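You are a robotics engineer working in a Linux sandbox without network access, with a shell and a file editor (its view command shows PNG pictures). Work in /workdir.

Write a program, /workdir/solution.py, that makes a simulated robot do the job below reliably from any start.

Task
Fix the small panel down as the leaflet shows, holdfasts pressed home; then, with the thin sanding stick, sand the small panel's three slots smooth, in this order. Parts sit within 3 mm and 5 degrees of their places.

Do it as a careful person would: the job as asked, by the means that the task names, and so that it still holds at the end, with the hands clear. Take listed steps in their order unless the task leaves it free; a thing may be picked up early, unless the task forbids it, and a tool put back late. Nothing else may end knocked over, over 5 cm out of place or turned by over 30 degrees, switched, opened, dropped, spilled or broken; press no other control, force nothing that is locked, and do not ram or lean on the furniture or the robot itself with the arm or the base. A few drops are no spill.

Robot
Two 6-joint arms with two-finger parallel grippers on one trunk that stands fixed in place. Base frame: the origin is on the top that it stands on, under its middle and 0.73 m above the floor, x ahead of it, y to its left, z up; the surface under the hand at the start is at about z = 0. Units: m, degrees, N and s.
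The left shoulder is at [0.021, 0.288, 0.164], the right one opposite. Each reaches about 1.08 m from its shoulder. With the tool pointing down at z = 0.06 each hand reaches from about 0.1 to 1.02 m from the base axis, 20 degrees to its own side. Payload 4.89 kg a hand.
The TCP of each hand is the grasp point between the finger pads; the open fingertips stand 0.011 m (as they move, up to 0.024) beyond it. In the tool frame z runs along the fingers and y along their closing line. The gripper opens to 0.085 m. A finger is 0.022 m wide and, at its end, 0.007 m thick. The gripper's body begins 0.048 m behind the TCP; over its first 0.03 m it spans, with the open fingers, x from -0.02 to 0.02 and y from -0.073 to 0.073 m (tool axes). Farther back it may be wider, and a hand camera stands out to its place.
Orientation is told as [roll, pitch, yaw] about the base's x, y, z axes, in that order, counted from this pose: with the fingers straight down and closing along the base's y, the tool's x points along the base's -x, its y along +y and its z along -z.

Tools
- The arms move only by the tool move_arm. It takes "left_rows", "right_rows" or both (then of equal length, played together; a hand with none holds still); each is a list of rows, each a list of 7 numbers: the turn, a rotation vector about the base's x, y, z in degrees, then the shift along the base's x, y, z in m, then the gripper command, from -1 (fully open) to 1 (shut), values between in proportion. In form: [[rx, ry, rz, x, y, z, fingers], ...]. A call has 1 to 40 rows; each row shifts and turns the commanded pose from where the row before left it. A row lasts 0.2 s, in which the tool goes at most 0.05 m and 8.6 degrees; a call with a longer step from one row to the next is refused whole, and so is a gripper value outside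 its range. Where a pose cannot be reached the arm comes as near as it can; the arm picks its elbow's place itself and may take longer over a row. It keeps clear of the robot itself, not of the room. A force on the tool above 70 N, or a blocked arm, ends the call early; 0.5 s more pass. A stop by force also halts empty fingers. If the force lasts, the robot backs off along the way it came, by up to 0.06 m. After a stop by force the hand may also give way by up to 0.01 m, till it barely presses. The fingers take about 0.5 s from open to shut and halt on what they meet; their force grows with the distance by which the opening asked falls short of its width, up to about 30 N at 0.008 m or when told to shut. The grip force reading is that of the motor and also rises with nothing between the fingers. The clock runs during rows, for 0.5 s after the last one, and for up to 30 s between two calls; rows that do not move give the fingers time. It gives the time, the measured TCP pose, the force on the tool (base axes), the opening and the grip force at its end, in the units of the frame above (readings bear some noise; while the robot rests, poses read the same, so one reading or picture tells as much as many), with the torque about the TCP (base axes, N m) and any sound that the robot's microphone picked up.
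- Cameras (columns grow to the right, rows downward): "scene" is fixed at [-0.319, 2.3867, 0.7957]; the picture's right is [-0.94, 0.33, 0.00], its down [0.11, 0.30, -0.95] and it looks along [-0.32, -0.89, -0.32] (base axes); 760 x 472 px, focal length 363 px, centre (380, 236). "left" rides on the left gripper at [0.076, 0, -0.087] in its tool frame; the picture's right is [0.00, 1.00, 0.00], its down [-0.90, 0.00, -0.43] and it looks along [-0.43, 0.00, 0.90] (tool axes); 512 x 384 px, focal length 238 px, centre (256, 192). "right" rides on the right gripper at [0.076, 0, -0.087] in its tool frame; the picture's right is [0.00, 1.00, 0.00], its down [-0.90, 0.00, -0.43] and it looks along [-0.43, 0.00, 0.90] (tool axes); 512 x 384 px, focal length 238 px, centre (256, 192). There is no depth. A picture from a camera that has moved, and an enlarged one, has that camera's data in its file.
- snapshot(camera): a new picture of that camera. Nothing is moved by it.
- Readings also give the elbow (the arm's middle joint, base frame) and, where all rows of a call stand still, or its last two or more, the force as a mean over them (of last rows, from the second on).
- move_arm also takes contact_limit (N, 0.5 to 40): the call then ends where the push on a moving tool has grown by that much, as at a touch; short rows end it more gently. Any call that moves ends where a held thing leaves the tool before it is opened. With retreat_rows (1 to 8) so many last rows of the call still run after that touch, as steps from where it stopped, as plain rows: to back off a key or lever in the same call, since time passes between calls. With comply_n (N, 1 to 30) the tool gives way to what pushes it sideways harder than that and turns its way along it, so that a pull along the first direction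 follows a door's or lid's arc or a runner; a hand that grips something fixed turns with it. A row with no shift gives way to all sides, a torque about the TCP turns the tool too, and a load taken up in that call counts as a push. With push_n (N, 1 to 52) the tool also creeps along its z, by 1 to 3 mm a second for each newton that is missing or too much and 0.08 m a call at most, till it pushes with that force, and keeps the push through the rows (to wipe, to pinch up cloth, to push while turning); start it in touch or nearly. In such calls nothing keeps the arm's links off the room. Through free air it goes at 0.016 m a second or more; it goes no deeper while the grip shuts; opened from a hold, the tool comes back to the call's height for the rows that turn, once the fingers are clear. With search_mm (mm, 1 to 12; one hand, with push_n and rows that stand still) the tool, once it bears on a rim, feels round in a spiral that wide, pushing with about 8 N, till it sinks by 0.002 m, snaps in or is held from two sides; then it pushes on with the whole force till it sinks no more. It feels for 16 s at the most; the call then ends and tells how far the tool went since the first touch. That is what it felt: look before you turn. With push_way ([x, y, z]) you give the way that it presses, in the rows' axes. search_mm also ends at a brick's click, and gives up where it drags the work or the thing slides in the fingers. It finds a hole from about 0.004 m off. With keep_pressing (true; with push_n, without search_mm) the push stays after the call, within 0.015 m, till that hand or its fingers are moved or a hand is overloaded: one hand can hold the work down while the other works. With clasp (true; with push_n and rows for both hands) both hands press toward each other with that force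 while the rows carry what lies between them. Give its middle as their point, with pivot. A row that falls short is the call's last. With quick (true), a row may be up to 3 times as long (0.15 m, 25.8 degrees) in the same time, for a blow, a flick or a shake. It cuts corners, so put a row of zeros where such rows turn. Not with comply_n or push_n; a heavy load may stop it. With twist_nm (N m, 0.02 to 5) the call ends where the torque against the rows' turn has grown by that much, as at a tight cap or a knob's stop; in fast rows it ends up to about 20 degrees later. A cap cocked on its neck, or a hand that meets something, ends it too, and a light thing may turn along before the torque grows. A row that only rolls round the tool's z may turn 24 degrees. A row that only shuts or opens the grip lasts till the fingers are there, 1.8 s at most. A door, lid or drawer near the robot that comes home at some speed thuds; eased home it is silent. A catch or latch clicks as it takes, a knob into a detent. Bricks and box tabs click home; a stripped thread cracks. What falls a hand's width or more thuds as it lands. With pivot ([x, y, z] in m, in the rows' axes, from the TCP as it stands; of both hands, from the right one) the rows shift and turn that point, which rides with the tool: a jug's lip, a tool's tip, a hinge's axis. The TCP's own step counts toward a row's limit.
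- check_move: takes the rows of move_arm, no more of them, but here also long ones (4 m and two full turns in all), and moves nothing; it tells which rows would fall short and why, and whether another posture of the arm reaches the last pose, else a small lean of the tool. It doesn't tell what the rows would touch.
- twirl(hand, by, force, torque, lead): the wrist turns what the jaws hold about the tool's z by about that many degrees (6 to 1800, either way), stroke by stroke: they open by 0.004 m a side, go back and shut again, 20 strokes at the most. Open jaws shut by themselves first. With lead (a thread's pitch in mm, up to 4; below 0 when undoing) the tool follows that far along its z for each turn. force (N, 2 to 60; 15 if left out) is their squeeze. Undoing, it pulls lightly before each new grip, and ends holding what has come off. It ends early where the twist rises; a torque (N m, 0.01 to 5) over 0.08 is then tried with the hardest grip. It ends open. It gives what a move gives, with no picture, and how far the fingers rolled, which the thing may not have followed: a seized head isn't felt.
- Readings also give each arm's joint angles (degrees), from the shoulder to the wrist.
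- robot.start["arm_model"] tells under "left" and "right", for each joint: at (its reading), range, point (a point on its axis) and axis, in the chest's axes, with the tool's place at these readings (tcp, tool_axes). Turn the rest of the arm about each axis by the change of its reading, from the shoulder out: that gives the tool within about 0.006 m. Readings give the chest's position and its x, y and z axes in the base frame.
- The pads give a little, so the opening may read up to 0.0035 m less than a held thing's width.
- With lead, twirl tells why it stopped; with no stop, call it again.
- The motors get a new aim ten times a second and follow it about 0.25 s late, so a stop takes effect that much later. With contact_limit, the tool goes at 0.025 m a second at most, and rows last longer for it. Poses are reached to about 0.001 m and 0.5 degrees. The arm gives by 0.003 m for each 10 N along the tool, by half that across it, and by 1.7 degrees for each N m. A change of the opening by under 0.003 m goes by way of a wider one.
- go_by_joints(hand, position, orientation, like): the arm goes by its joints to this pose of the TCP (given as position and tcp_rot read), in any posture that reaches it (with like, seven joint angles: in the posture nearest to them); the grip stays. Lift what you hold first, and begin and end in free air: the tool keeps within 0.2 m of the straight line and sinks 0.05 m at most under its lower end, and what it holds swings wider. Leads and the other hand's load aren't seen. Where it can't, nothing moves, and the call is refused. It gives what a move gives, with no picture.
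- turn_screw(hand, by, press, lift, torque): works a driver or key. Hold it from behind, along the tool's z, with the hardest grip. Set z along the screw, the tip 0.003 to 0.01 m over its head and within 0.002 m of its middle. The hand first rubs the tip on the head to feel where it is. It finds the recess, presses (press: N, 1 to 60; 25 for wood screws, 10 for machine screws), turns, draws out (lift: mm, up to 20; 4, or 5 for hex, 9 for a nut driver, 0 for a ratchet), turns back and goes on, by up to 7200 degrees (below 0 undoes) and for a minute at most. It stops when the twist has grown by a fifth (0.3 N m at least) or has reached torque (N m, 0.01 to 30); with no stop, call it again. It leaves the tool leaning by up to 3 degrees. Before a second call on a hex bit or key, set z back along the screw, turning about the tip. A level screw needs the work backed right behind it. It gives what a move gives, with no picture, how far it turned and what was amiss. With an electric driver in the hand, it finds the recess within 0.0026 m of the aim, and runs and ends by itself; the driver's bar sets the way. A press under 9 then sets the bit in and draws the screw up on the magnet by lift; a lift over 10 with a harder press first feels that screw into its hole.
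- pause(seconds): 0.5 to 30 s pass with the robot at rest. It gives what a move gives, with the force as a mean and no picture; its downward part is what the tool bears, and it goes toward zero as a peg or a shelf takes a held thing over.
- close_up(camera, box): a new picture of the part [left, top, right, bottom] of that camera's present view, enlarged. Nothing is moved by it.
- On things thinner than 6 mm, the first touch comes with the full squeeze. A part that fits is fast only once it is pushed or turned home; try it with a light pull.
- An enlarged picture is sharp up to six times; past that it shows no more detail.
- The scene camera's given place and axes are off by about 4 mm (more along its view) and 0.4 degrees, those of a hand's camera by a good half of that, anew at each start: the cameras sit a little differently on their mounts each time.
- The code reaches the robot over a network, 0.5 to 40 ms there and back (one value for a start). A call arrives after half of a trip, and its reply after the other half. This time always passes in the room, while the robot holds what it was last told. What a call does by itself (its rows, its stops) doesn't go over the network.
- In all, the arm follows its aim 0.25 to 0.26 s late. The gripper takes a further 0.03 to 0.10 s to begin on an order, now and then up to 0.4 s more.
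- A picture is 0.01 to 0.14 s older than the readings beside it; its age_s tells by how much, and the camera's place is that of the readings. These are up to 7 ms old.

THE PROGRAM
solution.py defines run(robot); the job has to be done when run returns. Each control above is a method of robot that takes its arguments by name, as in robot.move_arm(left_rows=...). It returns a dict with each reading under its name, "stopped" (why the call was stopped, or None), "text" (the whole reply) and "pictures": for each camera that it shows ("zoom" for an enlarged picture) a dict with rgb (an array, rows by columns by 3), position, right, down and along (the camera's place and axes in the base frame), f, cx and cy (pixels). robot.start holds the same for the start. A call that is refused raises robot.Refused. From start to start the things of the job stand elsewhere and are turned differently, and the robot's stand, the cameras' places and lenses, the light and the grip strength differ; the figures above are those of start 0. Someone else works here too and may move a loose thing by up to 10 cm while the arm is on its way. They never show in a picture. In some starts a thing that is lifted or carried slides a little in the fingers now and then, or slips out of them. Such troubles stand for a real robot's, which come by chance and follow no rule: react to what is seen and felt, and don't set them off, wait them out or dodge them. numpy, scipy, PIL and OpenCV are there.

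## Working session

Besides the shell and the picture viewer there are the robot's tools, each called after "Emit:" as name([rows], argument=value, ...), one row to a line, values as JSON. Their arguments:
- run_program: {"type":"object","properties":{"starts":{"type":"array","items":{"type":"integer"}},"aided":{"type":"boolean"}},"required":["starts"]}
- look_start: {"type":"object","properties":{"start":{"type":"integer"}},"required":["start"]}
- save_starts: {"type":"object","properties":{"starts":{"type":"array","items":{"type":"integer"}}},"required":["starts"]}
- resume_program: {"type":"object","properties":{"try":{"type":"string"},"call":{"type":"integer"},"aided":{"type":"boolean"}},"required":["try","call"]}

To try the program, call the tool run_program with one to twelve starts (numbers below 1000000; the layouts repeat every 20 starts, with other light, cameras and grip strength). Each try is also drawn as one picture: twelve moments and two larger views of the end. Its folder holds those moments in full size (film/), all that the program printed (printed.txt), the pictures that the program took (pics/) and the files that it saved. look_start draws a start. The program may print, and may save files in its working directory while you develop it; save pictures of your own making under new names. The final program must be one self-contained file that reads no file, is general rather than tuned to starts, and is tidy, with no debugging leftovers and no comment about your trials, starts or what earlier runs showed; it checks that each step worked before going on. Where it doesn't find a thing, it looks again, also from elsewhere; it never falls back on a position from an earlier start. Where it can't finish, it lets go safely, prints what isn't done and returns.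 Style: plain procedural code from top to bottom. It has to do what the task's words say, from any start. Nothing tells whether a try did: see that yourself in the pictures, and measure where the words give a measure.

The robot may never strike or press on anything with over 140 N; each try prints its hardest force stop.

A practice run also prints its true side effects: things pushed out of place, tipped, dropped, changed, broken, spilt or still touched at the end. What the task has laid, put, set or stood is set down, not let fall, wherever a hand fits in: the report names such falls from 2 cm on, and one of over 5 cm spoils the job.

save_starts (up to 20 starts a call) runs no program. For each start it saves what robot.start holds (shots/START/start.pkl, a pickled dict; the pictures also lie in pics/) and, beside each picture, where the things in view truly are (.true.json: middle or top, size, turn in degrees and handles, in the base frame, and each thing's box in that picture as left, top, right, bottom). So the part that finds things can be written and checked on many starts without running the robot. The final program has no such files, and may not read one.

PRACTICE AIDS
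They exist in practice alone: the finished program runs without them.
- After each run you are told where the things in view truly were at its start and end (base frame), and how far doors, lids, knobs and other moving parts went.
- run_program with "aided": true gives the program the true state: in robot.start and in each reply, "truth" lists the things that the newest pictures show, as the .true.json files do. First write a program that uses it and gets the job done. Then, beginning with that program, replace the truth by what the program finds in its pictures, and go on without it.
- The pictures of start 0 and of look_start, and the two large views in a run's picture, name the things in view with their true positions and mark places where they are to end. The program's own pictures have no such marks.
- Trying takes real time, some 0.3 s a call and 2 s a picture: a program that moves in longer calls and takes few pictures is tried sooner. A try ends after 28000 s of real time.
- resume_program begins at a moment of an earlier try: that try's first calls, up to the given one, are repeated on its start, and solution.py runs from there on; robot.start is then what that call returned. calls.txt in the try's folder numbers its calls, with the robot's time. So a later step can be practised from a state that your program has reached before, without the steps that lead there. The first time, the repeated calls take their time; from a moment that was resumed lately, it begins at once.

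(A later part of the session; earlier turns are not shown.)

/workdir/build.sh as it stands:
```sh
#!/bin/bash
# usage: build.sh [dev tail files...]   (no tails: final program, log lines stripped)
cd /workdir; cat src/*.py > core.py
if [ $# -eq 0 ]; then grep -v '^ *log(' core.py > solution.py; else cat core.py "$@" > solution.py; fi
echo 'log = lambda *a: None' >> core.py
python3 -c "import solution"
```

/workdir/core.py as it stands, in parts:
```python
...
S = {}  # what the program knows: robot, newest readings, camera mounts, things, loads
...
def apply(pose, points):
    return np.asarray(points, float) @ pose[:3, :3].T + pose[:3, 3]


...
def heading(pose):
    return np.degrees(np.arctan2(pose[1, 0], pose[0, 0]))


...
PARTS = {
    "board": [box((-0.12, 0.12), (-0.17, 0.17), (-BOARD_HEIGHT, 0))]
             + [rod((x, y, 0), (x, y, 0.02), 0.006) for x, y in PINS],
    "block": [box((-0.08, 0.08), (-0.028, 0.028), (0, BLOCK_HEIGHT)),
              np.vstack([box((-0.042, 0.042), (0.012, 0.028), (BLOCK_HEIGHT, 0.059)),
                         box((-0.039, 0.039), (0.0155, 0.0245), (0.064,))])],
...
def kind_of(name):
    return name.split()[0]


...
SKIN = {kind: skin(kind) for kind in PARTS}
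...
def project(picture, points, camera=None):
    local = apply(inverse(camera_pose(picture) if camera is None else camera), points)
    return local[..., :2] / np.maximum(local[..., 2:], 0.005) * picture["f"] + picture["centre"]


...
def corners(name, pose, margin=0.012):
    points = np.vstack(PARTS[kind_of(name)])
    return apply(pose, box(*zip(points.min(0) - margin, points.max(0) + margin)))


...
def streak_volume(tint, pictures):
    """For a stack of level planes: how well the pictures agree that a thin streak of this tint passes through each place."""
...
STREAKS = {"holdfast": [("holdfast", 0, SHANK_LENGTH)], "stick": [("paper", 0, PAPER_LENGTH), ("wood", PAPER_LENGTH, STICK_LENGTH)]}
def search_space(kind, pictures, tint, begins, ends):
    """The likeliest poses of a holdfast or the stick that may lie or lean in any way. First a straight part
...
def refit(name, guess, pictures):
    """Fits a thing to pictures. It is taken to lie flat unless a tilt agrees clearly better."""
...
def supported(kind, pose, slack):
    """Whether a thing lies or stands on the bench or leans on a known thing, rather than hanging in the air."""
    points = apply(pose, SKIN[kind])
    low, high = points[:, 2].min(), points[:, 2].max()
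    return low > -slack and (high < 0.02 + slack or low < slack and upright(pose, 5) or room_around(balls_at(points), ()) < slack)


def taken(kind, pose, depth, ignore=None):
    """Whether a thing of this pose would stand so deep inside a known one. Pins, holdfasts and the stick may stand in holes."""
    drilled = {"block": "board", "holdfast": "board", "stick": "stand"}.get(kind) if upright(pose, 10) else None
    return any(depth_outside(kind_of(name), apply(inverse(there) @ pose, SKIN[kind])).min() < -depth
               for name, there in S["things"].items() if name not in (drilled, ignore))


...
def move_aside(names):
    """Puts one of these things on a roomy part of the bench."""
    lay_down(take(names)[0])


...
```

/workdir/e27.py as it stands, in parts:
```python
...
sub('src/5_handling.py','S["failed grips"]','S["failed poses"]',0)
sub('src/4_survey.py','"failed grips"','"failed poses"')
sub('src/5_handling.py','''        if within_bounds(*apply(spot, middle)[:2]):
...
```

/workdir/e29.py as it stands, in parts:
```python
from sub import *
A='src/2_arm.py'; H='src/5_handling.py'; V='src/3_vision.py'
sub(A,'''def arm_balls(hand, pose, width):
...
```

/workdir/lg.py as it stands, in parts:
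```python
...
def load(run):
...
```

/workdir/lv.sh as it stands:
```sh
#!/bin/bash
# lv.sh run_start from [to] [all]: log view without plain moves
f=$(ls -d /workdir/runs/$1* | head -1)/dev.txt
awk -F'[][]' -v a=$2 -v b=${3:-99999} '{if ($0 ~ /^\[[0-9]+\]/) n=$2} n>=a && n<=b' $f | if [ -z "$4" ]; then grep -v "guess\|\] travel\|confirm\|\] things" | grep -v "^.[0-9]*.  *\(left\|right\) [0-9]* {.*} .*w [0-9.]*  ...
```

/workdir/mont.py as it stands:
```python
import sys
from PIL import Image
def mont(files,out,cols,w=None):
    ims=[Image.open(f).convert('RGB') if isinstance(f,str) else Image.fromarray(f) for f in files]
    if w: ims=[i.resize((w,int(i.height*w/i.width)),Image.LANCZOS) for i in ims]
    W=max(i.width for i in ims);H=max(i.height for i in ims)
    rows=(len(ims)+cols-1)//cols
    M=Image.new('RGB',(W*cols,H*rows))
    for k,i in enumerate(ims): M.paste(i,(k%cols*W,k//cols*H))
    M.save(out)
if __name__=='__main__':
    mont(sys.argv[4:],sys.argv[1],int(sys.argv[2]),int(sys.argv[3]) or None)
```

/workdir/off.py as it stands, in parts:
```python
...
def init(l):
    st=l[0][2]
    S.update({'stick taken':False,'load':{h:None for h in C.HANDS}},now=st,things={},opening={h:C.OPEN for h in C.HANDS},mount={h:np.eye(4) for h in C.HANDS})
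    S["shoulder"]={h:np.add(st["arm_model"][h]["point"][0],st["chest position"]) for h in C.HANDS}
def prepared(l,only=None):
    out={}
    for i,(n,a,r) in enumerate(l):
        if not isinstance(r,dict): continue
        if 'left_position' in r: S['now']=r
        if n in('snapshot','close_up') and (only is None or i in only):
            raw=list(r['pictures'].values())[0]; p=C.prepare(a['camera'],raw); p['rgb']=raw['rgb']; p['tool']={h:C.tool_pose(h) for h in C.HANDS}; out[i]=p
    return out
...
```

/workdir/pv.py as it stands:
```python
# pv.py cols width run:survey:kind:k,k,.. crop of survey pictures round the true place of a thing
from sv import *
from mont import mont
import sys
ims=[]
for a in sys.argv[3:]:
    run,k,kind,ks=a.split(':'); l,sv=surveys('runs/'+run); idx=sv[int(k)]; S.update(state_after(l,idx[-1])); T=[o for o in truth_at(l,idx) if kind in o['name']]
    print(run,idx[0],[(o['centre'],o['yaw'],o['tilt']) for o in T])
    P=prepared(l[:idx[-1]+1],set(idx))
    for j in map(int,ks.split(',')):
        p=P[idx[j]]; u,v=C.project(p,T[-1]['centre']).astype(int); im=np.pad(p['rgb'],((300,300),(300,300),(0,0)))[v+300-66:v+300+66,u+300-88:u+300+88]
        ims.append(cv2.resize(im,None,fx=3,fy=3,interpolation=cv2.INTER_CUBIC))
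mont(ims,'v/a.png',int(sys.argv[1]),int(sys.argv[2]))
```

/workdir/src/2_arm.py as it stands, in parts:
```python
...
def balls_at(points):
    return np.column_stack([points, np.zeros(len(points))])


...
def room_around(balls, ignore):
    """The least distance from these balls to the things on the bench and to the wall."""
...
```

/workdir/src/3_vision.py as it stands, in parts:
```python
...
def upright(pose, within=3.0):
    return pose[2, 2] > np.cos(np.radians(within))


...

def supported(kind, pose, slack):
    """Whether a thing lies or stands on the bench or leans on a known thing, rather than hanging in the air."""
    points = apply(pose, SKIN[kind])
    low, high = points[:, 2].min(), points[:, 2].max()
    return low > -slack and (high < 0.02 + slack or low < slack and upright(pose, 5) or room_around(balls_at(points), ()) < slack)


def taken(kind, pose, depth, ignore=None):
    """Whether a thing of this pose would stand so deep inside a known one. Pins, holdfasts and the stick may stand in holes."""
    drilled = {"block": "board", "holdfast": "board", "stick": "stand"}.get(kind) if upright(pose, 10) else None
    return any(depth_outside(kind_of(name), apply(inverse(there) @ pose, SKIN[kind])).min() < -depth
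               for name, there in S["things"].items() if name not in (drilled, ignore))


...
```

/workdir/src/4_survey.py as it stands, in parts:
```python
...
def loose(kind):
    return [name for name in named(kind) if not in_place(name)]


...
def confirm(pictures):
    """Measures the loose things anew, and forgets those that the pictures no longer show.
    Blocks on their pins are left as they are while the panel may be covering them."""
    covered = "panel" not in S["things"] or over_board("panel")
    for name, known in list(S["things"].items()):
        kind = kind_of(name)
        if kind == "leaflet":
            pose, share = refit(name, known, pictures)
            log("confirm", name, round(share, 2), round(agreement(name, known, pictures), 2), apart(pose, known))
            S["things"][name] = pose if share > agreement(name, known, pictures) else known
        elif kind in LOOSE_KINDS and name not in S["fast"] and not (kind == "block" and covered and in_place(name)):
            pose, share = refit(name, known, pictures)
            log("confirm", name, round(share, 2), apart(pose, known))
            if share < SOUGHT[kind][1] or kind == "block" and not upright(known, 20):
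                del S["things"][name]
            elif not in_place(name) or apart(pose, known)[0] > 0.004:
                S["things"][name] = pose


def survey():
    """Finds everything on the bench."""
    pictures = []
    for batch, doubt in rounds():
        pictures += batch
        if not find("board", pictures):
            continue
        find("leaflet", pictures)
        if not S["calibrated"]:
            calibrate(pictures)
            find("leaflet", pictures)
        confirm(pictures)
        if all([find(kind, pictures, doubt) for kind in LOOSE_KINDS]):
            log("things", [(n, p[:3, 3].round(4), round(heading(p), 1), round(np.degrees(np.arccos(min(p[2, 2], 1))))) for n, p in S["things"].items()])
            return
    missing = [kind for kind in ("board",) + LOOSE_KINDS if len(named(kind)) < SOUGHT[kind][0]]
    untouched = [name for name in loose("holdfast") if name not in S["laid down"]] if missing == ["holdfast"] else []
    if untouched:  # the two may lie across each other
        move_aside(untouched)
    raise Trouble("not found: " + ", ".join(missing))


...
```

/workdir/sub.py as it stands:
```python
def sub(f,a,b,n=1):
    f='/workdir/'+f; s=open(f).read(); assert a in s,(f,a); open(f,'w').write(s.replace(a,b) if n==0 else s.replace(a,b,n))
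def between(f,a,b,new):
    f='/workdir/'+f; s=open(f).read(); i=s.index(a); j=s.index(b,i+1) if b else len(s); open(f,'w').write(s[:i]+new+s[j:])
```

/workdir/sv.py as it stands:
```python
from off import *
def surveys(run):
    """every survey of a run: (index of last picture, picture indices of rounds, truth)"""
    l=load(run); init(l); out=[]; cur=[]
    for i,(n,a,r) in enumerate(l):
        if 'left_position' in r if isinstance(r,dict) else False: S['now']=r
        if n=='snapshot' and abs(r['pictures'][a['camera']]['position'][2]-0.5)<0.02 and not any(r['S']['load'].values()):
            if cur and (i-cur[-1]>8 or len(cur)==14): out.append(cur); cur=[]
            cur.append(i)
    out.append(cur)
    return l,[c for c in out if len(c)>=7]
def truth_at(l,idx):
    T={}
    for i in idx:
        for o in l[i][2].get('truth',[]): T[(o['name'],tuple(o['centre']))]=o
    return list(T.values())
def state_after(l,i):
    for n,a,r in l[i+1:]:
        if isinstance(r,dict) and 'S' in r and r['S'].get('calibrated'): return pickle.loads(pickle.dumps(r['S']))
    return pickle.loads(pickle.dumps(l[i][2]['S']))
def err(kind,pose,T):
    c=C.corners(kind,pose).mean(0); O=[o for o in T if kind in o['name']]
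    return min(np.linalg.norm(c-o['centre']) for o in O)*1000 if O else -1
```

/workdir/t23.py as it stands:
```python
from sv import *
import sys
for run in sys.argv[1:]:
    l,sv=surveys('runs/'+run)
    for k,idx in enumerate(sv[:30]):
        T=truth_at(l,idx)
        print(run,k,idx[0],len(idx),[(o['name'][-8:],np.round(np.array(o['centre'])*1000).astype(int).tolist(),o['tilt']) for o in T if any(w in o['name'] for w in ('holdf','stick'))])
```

```bash
cd /workdir && ./lv.sh 027_start51 204 480 | grep -v "^.[0-9]*. \(left\|right\)" | cut -c1-150 | head -50; grep "things" runs/027_start51/dev.txt | tail -3 | sed 's/array//g;s/  */ /g' | cut -c1-700; python3 pv.py 4 400 027_start51:7:holdf:3,4,5,6 027_start39:8:holdf:3,4,5,6
```

```text
[234] grasp 'holdfast', 'right', [-0.1594, -0.2039, -0.9659], [-0.0029, 0.0233, 0.0783], 0.034 0.0122
[234] grasp 'holdfast 2', 'right', [-0.2758, 0.3315, -0.9022], [ 0.0194, -0.0106, 0.1043], 0.034 -0.0302
[234] grasp 'holdfast 2', 'right', [-0.2758, 0.3315, -0.9022], [ 0.0194, -0.0106, 0.1043], 0.034 -0.0302
[234] STEP 'set_part', 'block',
[234] grasp 'block', 'right', [ 0.0182, -0.1062, -0.9942], [0. , 0. , 0.047], 0.074 0.0191
[234] grasp 'block', 'right', [ 0.0182, -0.1062, -0.9942], [0. , 0. , 0.047], 0.074 0.0191
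[237] check block 0.66 [-8.6972, -7.7898, -1.4379], [ 0.0049, -0.0056, 0.0031]
[250] before closing 0.86
[251] TROUBLE the fingers did not get hold of the block
[321] grasp 'holdfast', 'right', [-0.1594, -0.2039, -0.9659], [-0.0029, 0.0233, 0.0783], 0.034 0.0123
[329] check holdfast 0.92 [-0. , 0.0004, 0.0846], [-0.0001, 0.0005, 0. ]
[337] before closing 0.59
[338] way [0., 0., 0.], [0., 0., 0.]
[340] lay down [ 0.28 -0.48 0.01]
[342] DROP holdfast [ 0.2799 -0.4785 0.2014]
[344] TROUBLE the right hand did not get through: DROPPED
[414] TROUBLE not found: holdfast
[478] TROUBLE not found: holdfast
[49] things [('board', ([ 0.3349, -0.1026, 0.025 ]), np.float64(-0.0), 0), ('leaflet', ([ 0.6743, -0.0755, 0. ]), np.float64(0.4), 0), ('leaflet 2', ([ 0.6444, -0.9272, 0. ]), np.float64(-0.0), 0), ('stand', ([ 0.5035, -0.4043, 0. ]), np.float64(-90.7), 0), ('panel', ([0.2698, 0.249 , 0. ]), np.float64(83.5), 0), ('block', ([ 0.3122, -0.3615, 0. ]), np.float64(-174.0), 0), ('block 2', ([ 0.3552, -0.4838, 0. ]), np.float64(171.0), 0), ('holdfast', ([ 0.4632, -0.1626, 0.0065]), np.float64(142.0), 90), ('holdfast 2', ([ 0.3083, -0.328 , 0.0059]), np.float64(133.6), 74), ('stick', ([ 0.5149, -0.331 , 0.0083]), np.float64(-2.4), 1)]
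[145] things [('board', ([ 0.3349, -0.1026, 0.025 ]), np.float64(-0.0), 0), ('leaflet', ([ 0.6752, -0.0755, 0. ]), np.float64(0.4), 0), ('leaflet 2', ([ 0.6444, -0.9272, 0. ]), np.float64(-0.0), 0), ('stand', ([ 0.5033, -0.4044, -0. ]), np.float64(-90.7), 0), ('panel', ([0.2698, 0.2489, 0. ]), np.float64(83.4), 0), ('block', ([ 0.3124, -0.3637, 0. ]), np.float64(-174.3), 0), ('holdfast', ([ 0.4636, -0.1627, 0.0065]), np.float64(142.1), 90), ('stick', ([ 0.5152, -0.3301, 0.0083]), np.float64(-5.8), 1), ('block 2', ([ 0.3246, -0.2341, 0.025 ]), np.float64(-93.8), 0), ('holdfast 2', ([ 0.3105, -0.3325, 0.0037]), np.float64(128.8), 75)]
[234] things [('board', ([ 0.3349, -0.1026, 0.025 ]), np.float64(-0.0), 0), ('leaflet', ([ 0.6746, -0.0757, 0. ]), np.float64(0.4), 0), ('leaflet 2', ([ 0.6444, -0.9272, 0. ]), np.float64(-0.0), 0), ('stand', ([ 0.5034, -0.4043, -0. ]), np.float64(-90.7), 0), ('panel', ([0.2699, 0.2491, 0. ]), np.float64(83.5), 0), ('holdfast', ([ 0.4633, -0.1624, 0.0065]), np.float64(142.0), 90), ('stick', ([ 0.5144, -0.3303, 0.0084]), np.float64(-2.4), 1), ('block 2', ([0.3151, 0.0058, 0.025 ]), np.float64(-0.0), 0), ('block', ([ 0.3018, -0.3145, 0.0108]), np.float64(-165.3), 6), ('holdfast 2', ([ 0.5608, -0.3222, 0.0049]), np.float64(93.3), 61)]
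027_start51 394 [([0.309, -0.5, 0.009], -93.0, 90), ([0.38, -0.332, 0.009], -71.0, 90)]
027_start39 530 [([0.503, 0.303, 0.009], 0.0, 90), ([0.345, -0.286, 0.013], 141.0, 62)]
```

View /workdir/v/a.png

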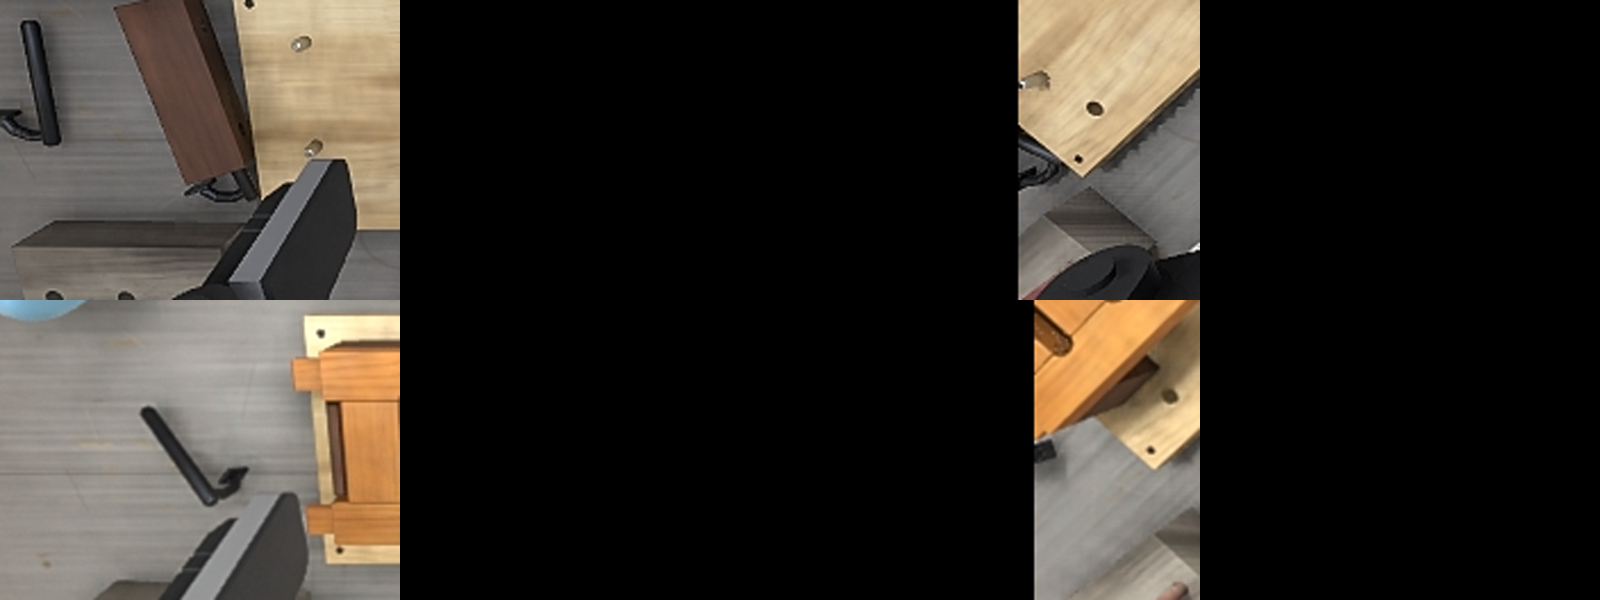

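```bash
cd /workdir && cat sv.py; awk -F'[][]' '$2>=385 && $2<=552' runs/027_start39/dev.txt | grep "guess\|confirm hold\|TROUBLE\|lay down\|STEP\|grasp" | sed 's/array//g;s/np.float64//g;s/  */ /g' | cut -c1-120 | awk '{print}' | head -90
```

```text
from off import *
def surveys(run):
    """every survey of a run: (index of last picture, picture indices of rounds, truth)"""
    l=load(run); init(l); out=[]; cur=[]
    for i,(n,a,r) in enumerate(l):
        if 'left_position' in r if isinstance(r,dict) else False: S['now']=r
        if n=='snapshot' and abs(r['pictures'][a['camera']]['position'][2]-0.5)<0.02 and not any(r['S']['load'].values()):
            if cur and (i-cur[-1]>8 or len(cur)==14): out.append(cur); cur=[]
            cur.append(i)
    out.append(cur)
    return l,[c for c in out if len(c)>=7]
def truth_at(l,idx):
    T={}
    for i in idx:
        for o in l[i][2].get('truth',[]): T[(o['name'],tuple(o['centre']))]=o
    return list(T.values())
def state_after(l,i):
    for n,a,r in l[i+1:]:
        if isinstance(r,dict) and 'S' in r and r['S'].get('calibrated'): return pickle.loads(pickle.dumps(r['S']))
    return pickle.loads(pickle.dumps(l[i][2]['S']))
def err(kind,pose,T):
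    c=C.corners(kind,pose).mean(0); O=[o for o in T if kind in o['name']]
    return min(np.linalg.norm(c-o['centre']) for o in O)*1000 if O else -1
[390] TROUBLE the right hand did not get through: DROPPED
[421] confirm holdfast 2 0.95 ((8.462882466413315e-05), (0.06092803735281748))
[421] guess holdfast 0.65 True [ 0.5932 -0.2979 0.0316]
[421] guess holdfast 0.61 True [ 0.5064 0.0356 -0.0096]
[421] guess holdfast 0.53 False [ 0.5864 -0.3385 0.0496]
[421] guess holdfast 0.52 False [0.5051 0.0456 0.0383]
[421] guess holdfast 0.49 False [ 0.5933 -0.3033 0.0388]
[421] guess holdfast 0.48 False [ 0.5876 -0.3452 0.0458]
[421] guess holdfast 0.46 True [0.4872 0.0141 0.0369]
[421] guess holdfast 0.46 False [ 0.3361 -0.1794 0.0214]
[421] guess holdfast 0.36 True [0.4816 0.0644 0.0378]
[421] guess holdfast 0.35 True [0.478 0.064 0.038]
[421] guess holdfast 0.33 False [ 0.4628 -0.006 0.0707]
[421] guess holdfast 0.32 True [ 0.3386 -0.182 0.0229]
[421] guess holdfast 0.28 False [ 0.4798 -0.0081 0.0509]
[421] guess holdfast 0.26 True [0.4768 0.104 0.0643]
[421] guess holdfast 0.26 False [ 0.4617 -0.0155 0.048 ]
[421] guess holdfast 0.25 False [0.4898 0.0266 0.0283]
[421] guess holdfast 0.57 False [ 0.5905 -0.297 0.0459]
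[421] guess holdfast 0.46 True [0.4869 0.0587 0.0511]
[421] guess holdfast 0.42 False [ 0.6424 -0.1894 0.0236]
[421] guess holdfast 0.42 True [0.5004 0.0244 0.0532]
[421] guess holdfast 0.41 False [ 0.6457 -0.194 0.0224]
[421] guess holdfast 0.41 True [ 0.3183 -0.1844 0.0236]
[421] guess holdfast 0.4 False [ 0.5869 -0.2948 0.0627]
[421] guess holdfast 0.39 True [ 0.3367 -0.1374 0.059 ]
[421] guess holdfast 0.39 False [ 0.5927 -0.3209 0.0396]
[421] guess holdfast 0.38 True [ 0.3848 -0.1805 0.0249]
[421] guess holdfast 0.36 False [ 0.4601 -0.0992 0.0487]
[421] guess holdfast 0.36 False [ 0.4619 -0.0929 0.0493]
[421] guess holdfast 0.35 True [ 0.3138 -0.1813 0.0267]
[421] guess holdfast 0.33 True [ 0.3433 -0.1321 0.0702]
[421] guess holdfast 0.28 True [ 0.3893 -0.1806 0.0246]
[421] guess holdfast 0.18 False [0.4984 0.0552 0.1014]
[421] guess holdfast 0.71 False [ 0.5884 -0.3243 0.0458]
[421] guess holdfast 0.34 False [ 0.4112 -0.0834 0.0666]
[421] guess holdfast 0.34 False [0.4116 0.0754 0.0636]
[421] guess holdfast 0.34 False [ 0.4115 -0.079 0.0624]
[421] guess holdfast 0.33 False [0.4112 0.0731 0.0611]
[421] guess holdfast 0.29 False [ 0.4106 -0.1237 0.0743]
[421] guess holdfast 0.28 False [ 0.4152 -0.0776 0.0783]
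[421] guess holdfast 0.28 False [ 0.4105 -0.0837 0.0684]
[421] guess holdfast 0.28 False [0.4101 0.117 0.0644]
[421] guess holdfast 0.27 False [0.4104 0.1175 0.0645]
[421] guess holdfast 0.27 False [0.4183 0.0736 0.0825]
[421] guess holdfast 0.26 False [ 0.4094 -0.1238 0.0684]
[421] guess holdfast 0.23 False [0.4187 0.1127 0.0725]
[421] guess holdfast 0.22 False [ 0.4184 -0.1274 0.077 ]
[421] guess holdfast 0.22 False [0.4309 0.0784 0.0603]
[421] guess holdfast 0.21 False [0.4085 0.1168 0.07 ]
[421] guess holdfast 0.2 False [0.4306 0.0803 0.0609]
[421] guess holdfast 0.2 False [0.439 0.0891 0.0689]
[421] guess holdfast 0.19 False [ 0.4284 -0.1214 0.0623]
[421] guess holdfast 0.19 False [ 0.4347 -0.1131 0.0602]
[421] guess holdfast 0.18 False [ 0.4021 -0.1204 0.0661]
[421] guess holdfast 0.18 False [ 0.4277 -0.0858 0.0522]
[421] guess holdfast 0.17 False [ 0.4362 -0.1092 0.0634]
[421] guess holdfast 0.17 False [0.4396 0.0955 0.0669]
[421] guess holdfast 0.17 False [ 0.4345 -0.0923 0.0698]
[421] guess holdfast 0.16 False [0.4284 0.1143 0.0592]
[421] guess holdfast 0.15 False [ 0.437 -0.0945 0.0662]
[421] guess holdfast 0.15 False [ 0.4017 -0.1181 0.0643]
[421] guess holdfast 0.14 False [0.4376 0.1038 0.0731]
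[421] guess holdfast 0.14 False [0.4358 0.1051 0.0672]
[421] guess holdfast 0.13 True [ 0.3947 -0.0926 0.0586]
[421] guess holdfast 0.11 False [ 0.4385 -0.0998 0.0673]
[421] guess holdfast 0.09 True [0.3893 0.1089 0.0617]
[421] guess holdfast 0.09 True [ 0.3945 -0.0974 0.0618]
[421] guess holdfast 0.07 True [0.3982 0.0742 0.0545]
[421] guess holdfast 0.05 True [0.3905 0.0825 0.0646]
[421] guess holdfast 0.0 True [0.3896 0.0965 0.0446]
[435] confirm holdfast 2 0.96 ((0.00022871559046094416), (0.056639202432690744))
[435] guess holdfast 0.64 True [0.5098 0.0405 0.031 ]
[435] guess holdfast 0.54 True [0.4802 0.0258 0.0487]
[435] guess holdfast 0.53 True [ 0.5931 -0.2982 0.0318]
[435] guess holdfast 0.52 True [0.4848 0.0093 0.0367]
[435] guess holdfast 0.47 False [ 0.3405 -0.2889 0.0399]
[435] guess holdfast 0.44 True [0.4844 0.0045 0.0399]
[435] guess holdfast 0.44 True [ 0.5919 -0.297 0.0302]
[435] guess holdfast 0.44 True [ 0.4866 -0.0209 0.0436]
[435] guess holdfast 0.41 True [0.4798 0.0211 0.0442]
[435] guess holdfast 0.41 True [0.4951 0.0272 0.0193]
[435] guess holdfast 0.37 False [0.4727 0.0292 0.0608]
[435] guess holdfast 0.37 True [0.4724 0.0226 0.0569]
[435] guess holdfast 0.28 True [0.4702 0.0103 0.0617]
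[435] guess holdfast 0.26 True [0.4717 0.0221 0.0542]
[435] guess holdfast 0.24 False [0.45 0.0625 0.0882]
[435] guess holdfast 0.08 False [ 0.3622 -0.3051 0.0093]
[435] guess holdfast 0.5 True [0.5192 0.0494 0.0441]
[435] guess holdfast 0.44 False [ 0.5855 -0.3345 0.057 ]
```

```bash
cd /workdir && cat > t47.py <<'E'
# t47.py run a b : holdfast search with pictures of calls a..b
import os; os.environ['OMP_NUM_THREADS']='1'
from sv import *
import sys, cv2
from mont import mont
C.log=lambda *a:None
run,a,b=sys.argv[1],int(sys.argv[2]),int(sys.argv[3])
l=load('runs/'+run); init(l); idx=[i for i in range(a,b+1) if l[i][0] in('snapshot','close_up')]
S.update(pickle.loads(pickle.dumps(l[idx[-1]][2]['S']))); P=list(prepared(l[:b+1],set(idx)).values()); T=truth_at(l,idx)
print(idx,[(n,p[:3,3].round(3),round(C.heading(p))) for n,p in S['things'].items()])
H=[o for o in T if 'holdf' in o['name']]; print(H)
V=C.streak_volume('holdfast',P)
im=(np.clip(V[::-1,::-1,0],0,1)*255).astype(np.uint8); im2=(np.clip(V[::-1,::-1].max(2),0,1)*255).astype(np.uint8)
top=cv2.cvtColor(np.hstack([im,im2]),cv2.COLOR_GRAY2RGB)
ims=[]
for p in P:
    u,v=C.project(p,H[-1]['centre']).astype(int)
    if 0<u<512 and 0<v<384:
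        q=p['rgb'].copy(); q[p['free']<0.99]//=2
        ims.append(cv2.resize(np.pad(q,((300,300),(300,300),(0,0)))[v+300-66:v+300+66,u+300-88:u+300+88],(289,217),interpolation=cv2.INTER_CUBIC))
ims=(ims+[0*ims[0]]*8)[:8]
cv2.imwrite('v/a.png',np.vstack([cv2.resize(top,(1156,300)),np.hstack(ims[:4]),np.hstack(ims[4:])])[...,::-1])
for g in C.search_space('holdfast',P,*C.STREAKS['holdfast'][0]):
    if err('holdfast',g,T)<50:
        p,sh=C.refit('holdfast',g,P); print('  guess err %d -> %d share %.2f taken %d sup %d'%(err('holdfast',g,T),err('holdfast',p,T),sh,C.taken('holdfast',p,0.004),C.supported('holdfast',p,0.01)),C.corners('holdfast',p).mean(0),p[2,:3],g[2,:3])
E
python3 t47.py 027_start39 391 421
```

```text
[401, 404, 407, 412, 415, 418, 421] [('board', array([ 0.335, -0.003,  0.025]), 0), ('leaflet', array([0.664, 0.037, 0.   ]), 0), ('leaflet 2', array([ 0.645, -0.827,  0.   ]), 0), ('stand', array([ 0.538, -0.303,  0.   ]), -94), ('holdfast 2', array([ 0.51 , -0.031,  0.007]), -171), ('stick', array([ 0.555, -0.23 ,  0.008]), -4), ('block 2', array([0.315, 0.105, 0.025]), 0), ('block', array([ 0.315, -0.112,  0.025]), -180), ('panel', array([ 0.315, -0.004,  0.075]), 0)]
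[{'name': 'holdfast', 'centre': [0.521, 0.034, 0.009], 'size': [0.02, 0.06, 0.123], 'yaw': 9.0, 'tilt': 90, 'foot_top_z': [-0.004, 0.022]}, {'name': 'holdfast', 'centre': [0.345, -0.286, 0.013], 'size': [0.02, 0.06, 0.123], 'yaw': 141.0, 'tilt': 62, 'foot_top_z': [-0.042, 0.068]}]
  guess err 18 -> 23 share 0.61 taken 1 sup 0 [ 0.5064  0.0356 -0.0096] [0.9063 0.4109 0.0987] [0.602  0.7175 0.3504]
  guess err 34 -> 37 share 0.25 taken 0 sup 1 [0.4898 0.0266 0.0283] [ 0.511  -0.5337  0.6739] [ 0.5017 -0.5979  0.6251]
  guess err 41 -> 35 share 0.52 taken 0 sup 0 [0.5051 0.0456 0.0383] [-0.2679  0.698  -0.6641] [-0.267   0.7334 -0.6251]
```

View /workdir/v/a.png

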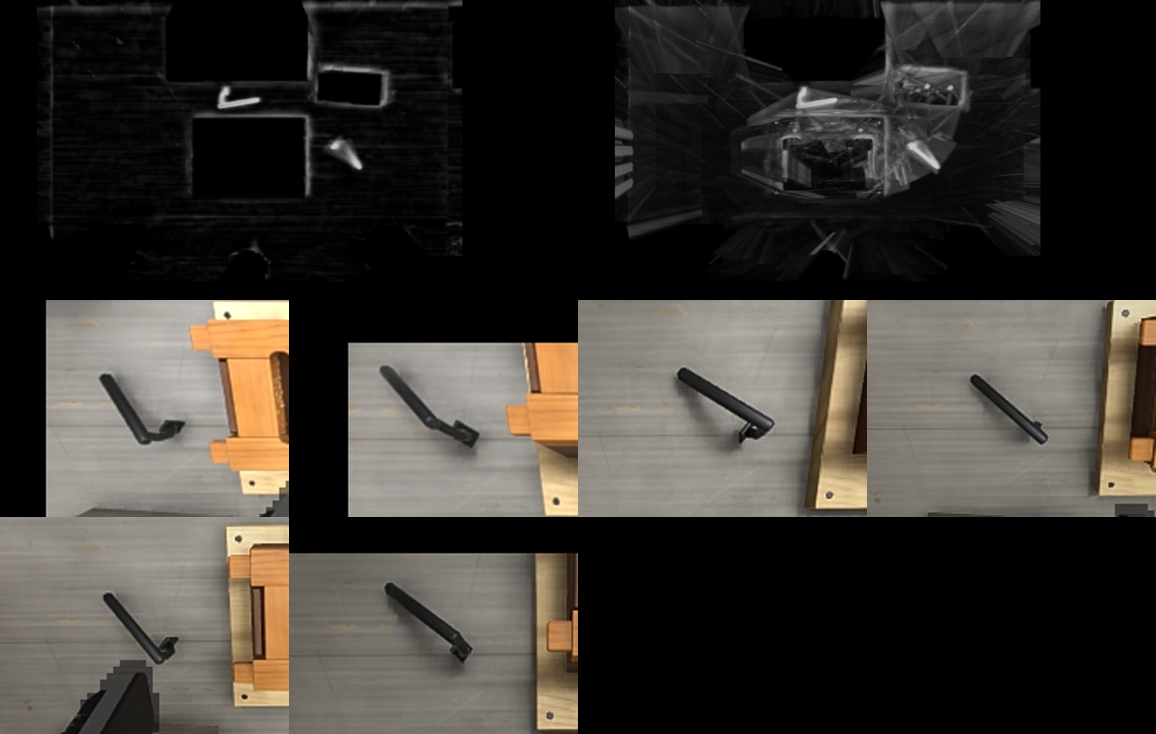

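```bash
cd /workdir && cat > e32.py <<'E'
from sub import *
V='src/3_vision.py'; U='src/4_survey.py'
between(V,'def supported(','def taken(','''def supported(kind, pose, slack):
    """Whether a thing lies or stands on the bench or leans on a known thing, rather than hanging in the air.
    A holdfast may also be propped up on its tip and its pad."""
    points = apply(pose, SKIN[kind])
    low, high = points[:, 2].min(), points[:, 2].max()
    propped = kind == "holdfast" and apply(pose, [(0, 0, 0), PARTS[kind][-1].min(0) * [1, 0, 1]])[:, 2].max() < slack + 0.005
    standing = low < slack and upright(pose, 5)
    return low > -slack and (high < 0.02 + slack or propped or standing or room_around(balls_at(points), ()) < slack)


''')
sub(U,'''    untouched = [name for name in loose("holdfast") if name not in S["laid down"]] if missing == ["holdfast"] else []
    if untouched:  # the two may lie across each other
        move_aside(untouched)
''','''    covers = [name for kind in ("holdfast", "block", "panel") for name in loose(kind) if name not in S["laid down"]]
    if missing == ["holdfast"] and covers:  # it may lie under another part, most likely a tilted one
        move_aside([name for name in covers if kind_of(name) != "holdfast" and not upright(S["things"][name])] or covers)
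''')
sub(U,'''                del S["things"][name]
''','''                del S["things"][name]
                S["laid down"].discard(name)
''')
E
python3 e32.py; ./build.sh dev/keep.py dev/rec.py; python3 t47.py 027_start39 391 421 | tail -5;  python3 th.py 027_start30 620 | cut -c1-300 | tail -42
```

```text
[{'name': 'holdfast', 'centre': [0.521, 0.034, 0.009], 'size': [0.02, 0.06, 0.123], 'yaw': 9.0, 'tilt': 90, 'foot_top_z': [-0.004, 0.022]}, {'name': 'holdfast', 'centre': [0.345, -0.286, 0.013], 'size': [0.02, 0.06, 0.123], 'yaw': 141.0, 'tilt': 62, 'foot_top_z': [-0.042, 0.068]}]
  guess err 3 -> 1 share 0.95 taken 0 sup 1 [ 0.3454 -0.2857  0.0141] [ 0.8799 -0.0009  0.4752] [0.8531 0.     0.5217]
  guess err 18 -> 23 share 0.61 taken 1 sup 0 [ 0.5064  0.0356 -0.0096] [0.9063 0.4109 0.0987] [0.602  0.7175 0.3504]
  guess err 34 -> 37 share 0.25 taken 0 sup 1 [0.4898 0.0266 0.0283] [ 0.511  -0.5337  0.6739] [ 0.5017 -0.5979  0.6251]
  guess err 41 -> 35 share 0.52 taken 0 sup 0 [0.5051 0.0456 0.0383] [-0.2679  0.698  -0.6641] [-0.267   0.7334 -0.6251]
159 check  block 2 0.97 [ 0.4133, -0.0823, 0.0984], [-0.0005, 0.0006, 0.0001]
205 SEEN ['block 2 182,-210,57 h-56 t161'] TRUE [('block', [177, -214, 56], -150.0, 125), ('block', [262, -331, 32], 164.0, 0), ('block', [174, -216, 26], -146.0, 163)]
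205 STEP  turn_up, [block 2],
208 check  block 2 0.88 [ 1.4641, -3.8228, 0.5638], [-0.001 , 0.0003, -0.0007]
257 SEEN ['block 2 201,-211,33 h110 t97'] TRUE [('block', [174, -220, 26], -159.0, 163)]
257 STEP  turn_up, [block 2],
260 check  block 2 0.46 [-20.7842, -2.5779, -5.9458], [-0.0005, 0.0016, 0.0122]
273 TROUBLE  the block is not between the fingers
304 SEEN [] TRUE []
304 STEP  turn_up, [block 2],
307 check  block 2 0.41 [ 5.024 , -2.6402, 0.1373], [-0.0023, 0.0021, 0.023 ]
310 check  block 2 0.44 [15.8927, 11.1008, 10.1177], [ 0.0011, -0.0012, -0.0066]
313 check  block 2 0.47 [1.0235, 4.508 , 0.4894], [ 0.0019, 0.0013, -0.0052]
327 TROUBLE  the fingers did not get hold of the block
358 SEEN ['block 2 197,-210,57 h-67 t163'] TRUE [('block', [189, -213, 26], -157.0, 163), ('block', [264, -331, 32], 161.0, 0)]
358 STEP  turn_up, [block 2],
361 check  block 2 0.96 [ 0.4173, 0.447 , -0.3032], [-0.0007, 0.0009, -0.0031]
379 DROP  block 2 [ 0.2001 -0.2056 0.0978]
382 TROUBLE  the right hand did not get through: DROPPED
413 SEEN ['block 2 197,-222,6 h104 t6'] TRUE [('block', [190, -223, 26], -166.0, 163), ('block', [266, -332, 32], 160.0, 0)]
413 STEP  set_part, block,
416 check  block 2 0.4 [ -1.5793, -12.5467, -0.6068], [0.0076, 0.0021, 0.0105]
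416 TROUBLE  the block is not where it was
447 SEEN [] TRUE []
447 STEP  set_part, block,
450 check  block 2 0.57 [1.2314, 5.4588, 1.9204], [-0.005 , 0.002 , 0.0122]
463 TROUBLE  the block is not between the fingers
494 SEEN [] TRUE []
494 STEP  set_part, block,
497 check  block 2 0.29 [ 9.9154, -6.5652, 1.032 ], [0.0047, 0.0034, 0.0122]
497 TROUBLE  the block is not where it was
528 SEEN [] TRUE []
528 STEP  set_part, block,
531 check  block 2 0.2 [-8.6808, -8.7408, -0.4648], [ 0.0046, -0.0009, 0.009 ]
531 TROUBLE  the block is not where it was
562 SEEN [] TRUE []
562 STEP  set_part, block,
565 check  block 2 0.45 [-1.6578, 12.2572, 1.9118], [-0.0102, 0.0016, 0.0085]
591 pushed  [ 0.1039, 0.3025, -0.1646], [0.0008, 0.0001, 0.019 ]
601 pushed  [ 0.0461, -0.0602, 0.0955], [0.0009, 0.0002, 0.0191]
611 pushed  [0.0922, 0.08 , 0.0136], [-0.0012, 0.0007, 0.0194]
613 TROUBLE  the block does not go down onto its seat
```

```bash
cd /workdir && cat t25.py; ./lv.sh 027_start30 150 262 all | grep -v "guess\|confirm\|things\|travel" | cut -c1-170 | awk 'NR>8' | head -50; python3 t23.py 027_start30 | cut -c1-30 | head -12
```

```text
# t25.py run[:k,k]  blocks from scratch
import os; os.environ['OMP_NUM_THREADS']='1'
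from sv import *
import sys
D=[]; C.log=lambda *a:D.append(a)
for a in sys.argv[1:]:
    run,*ks=a.split(':'); l,sv=surveys('runs/'+run)
    for k in (map(int,ks[0].split(',')) if ks else [0]):
        idx=sv[k]; S.update(pickle.loads(pickle.dumps(l[idx[0]][2]['S'])) if k else state_after(l,idx[-1])); P=list(prepared(l[:idx[-1]+1],set(idx[:7])).values()); T=truth_at(l,idx)
        S['load']={h:None for h in C.HANDS}
        if not k: S['things']={m:p for m,p in S['things'].items() if C.kind_of(m) in('board','leaflet','stand','panel')}
        for m in C.named('block'): del S['things'][m]
        D.clear(); t=time.time(); C.find('block',P)
        print(run,k,'true',[(o['tilt'],o['centre'][2]) for o in T if 'block' in o['name']],'found',[('%d'%err('block',S['things'][m],T),round(np.degrees(np.arccos(min(1,S['things'][m][2,2]))))) for m in C.named('block')],
          ' '.join('%d%s'%(d[2]*100,'T'*int(d[3])) for d in sorted([d for d in D if d[0]=='  guess'],key=lambda d:-d[2])[:5]),'%.0fs'%(time.time()-t),flush=True)
[161] left 3 {} [0.3104 0.1331 0.1658] F [-0.2 0.1 -0.1] w 0.0744 
[162] left 3 {} [0.3102 0.133 0.1646] F [-0.4 0. -0.3] w 0.0744 
[163] left 3 {} [0.3102 0.1332 0.1654] F [0.8 0.7 0.2] w 0.0744 
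[164] left 3 {} [0.3102 0.1331 0.1654] F [-0.2 -0.4 1. ] w 0.0744 
[166] left 21 {'contact_limit': 4.0} [0.3098 0.1073 0.0782] F [-0.6 -0.8 0. ] w 0.0744 
[167] left 3 {} [0.3097 0.1064 0.0783] F [ 0.3 0.3 -0.3] w 0.0744 
[168] left 3 {} [0.3097 0.1064 0.0783] F [ 0.2 0.9 -0.4] w 0.0744 
[169] left 3 {} [0.3096 0.1052 0.0784] F [-0.3 -0.3 0.7] w 0.0744 
[170] left 3 {} [0.3097 0.1062 0.0792] F [0.8 0.9 0.4] w 0.0744 
[171] before closing 0.98
[172] left 4 {} [0.3097 0.1064 0.0792] F [-0.8 -0.2 0.8] w 0.0561 
[174] left 5 {} [0.3101 0.1075 0.1063] F [ 0.1 0.4 -2.5] w 0.0561 
[175] in hand block 2 0.95 [ 0.0344, -0.162 , 0.0651], [-0.0004, -0.0004, -0.0005]
[175] lay down [ 0.2 -0.2 0.0516]
[177] left 17 {} [ 0.1994 -0.2001 0.1077] F [ 5.7 4.1 -7.2] w 0.0561 ['the right upper arm leant on something, up to 9 N']
[179] left 17 {'contact_limit': 6.0} [ 0.1983 -0.2015 0.0734] F [ 0.1 0.6 -3.3] w 0.0561 ['the right upper arm leant on something, up to 8 N', "stopped in row 10 left han
[180] left 4 {} [ 0.1983 -0.2015 0.0733] F [ 0. 0.6 -0.1] w 0.0722 
[182] left 10 {} [ 0.262 -0.1664 0.1262] F [-0.1 0.5 0.2] w 0.0722 
[184] left 22 {} [0.4196 0.4239 0.401 ] F [-0.1 -0.3 -0.3] w 0.0722 
[187] left 12 {} [0.2973 0.1165 0.3957] F [ 0.6 0. -0.2] w 0.0722 
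[190] left 10 {} [0.5577 0.0799 0.4015] F [-0.9 0.6 -0.8] w 0.0722 
[193] left 15 {} [0.3961 0.4815 0.4022] F [ 0.1 -0.3 0.3] w 0.0854 
[195] right 6 {} [ 0.5094 -0.4515 0.4012] F [-0.1 -0.6 0.3] w 0.0851 
[198] right 9 {} [ 0.3284 -0.3309 0.3977] F [ 0.2 0.1 -0.5] w 0.0851 
[201] right 9 {} [ 0.2449 -0.0996 0.4004] F [-0.9 0.2 -0.6] w 0.0851 
[204] right 12 {} [ 0.561 -0.1696 0.4002] F [-0.1 -0.8 -0.3] w 0.0851 
[205] STEP 'turn_up', ['block 2'],
[205] grasp 'block 2', 'right', [-0.2675, -0.1737, -0.9478], [ 0. , -0. , 0.003], 0.074 0.0185
[207] right 15 {} [ 0.2052 -0.1925 0.1405] F [ 0.1 0.1 -0.1] w 0.0851 
[208] check block 2 0.88 [ 1.4641, -3.8228, 0.5638], [-0.001 , 0.0003, -0.0007]
[209] right 4 {} [ 0.2053 -0.1925 0.1405] F [ 0. -0.4 0.9] w 0.0742 
[211] right 3 {} [ 0.1981 -0.197 0.1406] F [ 0.4 -0.6 0.5] w 0.0742 
[212] right 3 {} [ 0.1981 -0.1981 0.1416] F [ 0.2 -0.1 0.5] w 0.0742 
[213] right 3 {} [ 0.1985 -0.1972 0.1415] F [-0.5 -0.8 -0.1] w 0.0742 
[214] right 3 {} [ 0.1982 -0.1984 0.1414] F [-0.2 -0.5 0.6] w 0.0742 
[216] right 21 {'contact_limit': 4.0} [ 0.1809 -0.2108 0.0533] F [-0.1 -0.3 0. ] w 0.0742 
[217] right 3 {} [ 0.1798 -0.2115 0.0544] F [-0.1 0. 0.4] w 0.0742 
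[218] right 3 {} [ 0.1808 -0.2107 0.0543] F [-0.8 0.4 -0.3] w 0.0742 
[219] right 3 {} [ 0.181 -0.2114 0.0533] F [ 0.7 -0.5 0.2] w 0.0742 
[220] right 3 {} [ 0.1801 -0.2101 0.0542] F [ 0. -0.3 -0.1] w 0.0742 
[221] before closing 0.89
[222] right 4 {} [ 0.1798 -0.2102 0.0546] F [0.6 0.3 2.4] w 0.0563 
[224] right 5 {} [ 0.18 -0.2112 0.0818] F [ 0.4 0.2 -2.5] w 0.0563 
[225] in hand block 2 0.95 [ 0.6397, 0.3286, -0.1145], [-0.0008, -0.0006, -0.001 ]
[225] lay down [ 0.2 -0.2 0.0516]
[227] right 8 {} [ 0.1994 -0.1987 0.1104] F [ 0.7 0.5 -3. ] w 0.0563 
[229] right 17 {'contact_limit': 6.0} [ 0.1981 -0.1985 0.0721] F [ 0.4 -1. -2.7] w 0.0561 ["stopped in row 10 right hand: contact's line, as far along as the tool got"]
[230] right 4 {} [ 0.1981 -0.1985 0.0721] F [-0.2 0. 0.8] w 0.0723 
[232] right 10 {} [ 0.2622 -0.1598 0.1235] F [ 1.1 0.3 -0.2] w 0.0723 
[234] right 21 {} [ 0.3975 -0.4844 0.4006] F [-0.2 -0.6 -0.4] w 0.0851 
027_start30 0 9 7 [('holdfast'
027_start30 1 87 7 [('holdfast
027_start30 2 134 7 [('holdfas
027_start30 3 185 7 [('holdfas
027_start30 4 237 7 [('holdfas
027_start30 5 284 7 [('holdfas
027_start30 6 338 7 [('holdfas
027_start30 7 393 7 [('holdfas
027_start30 8 427 7 [('holdfas
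027_start30 9 474 7 [('holdfas
027_start30 10 508 7 [('holdfa
027_start30 11 542 7 [('holdfa
```

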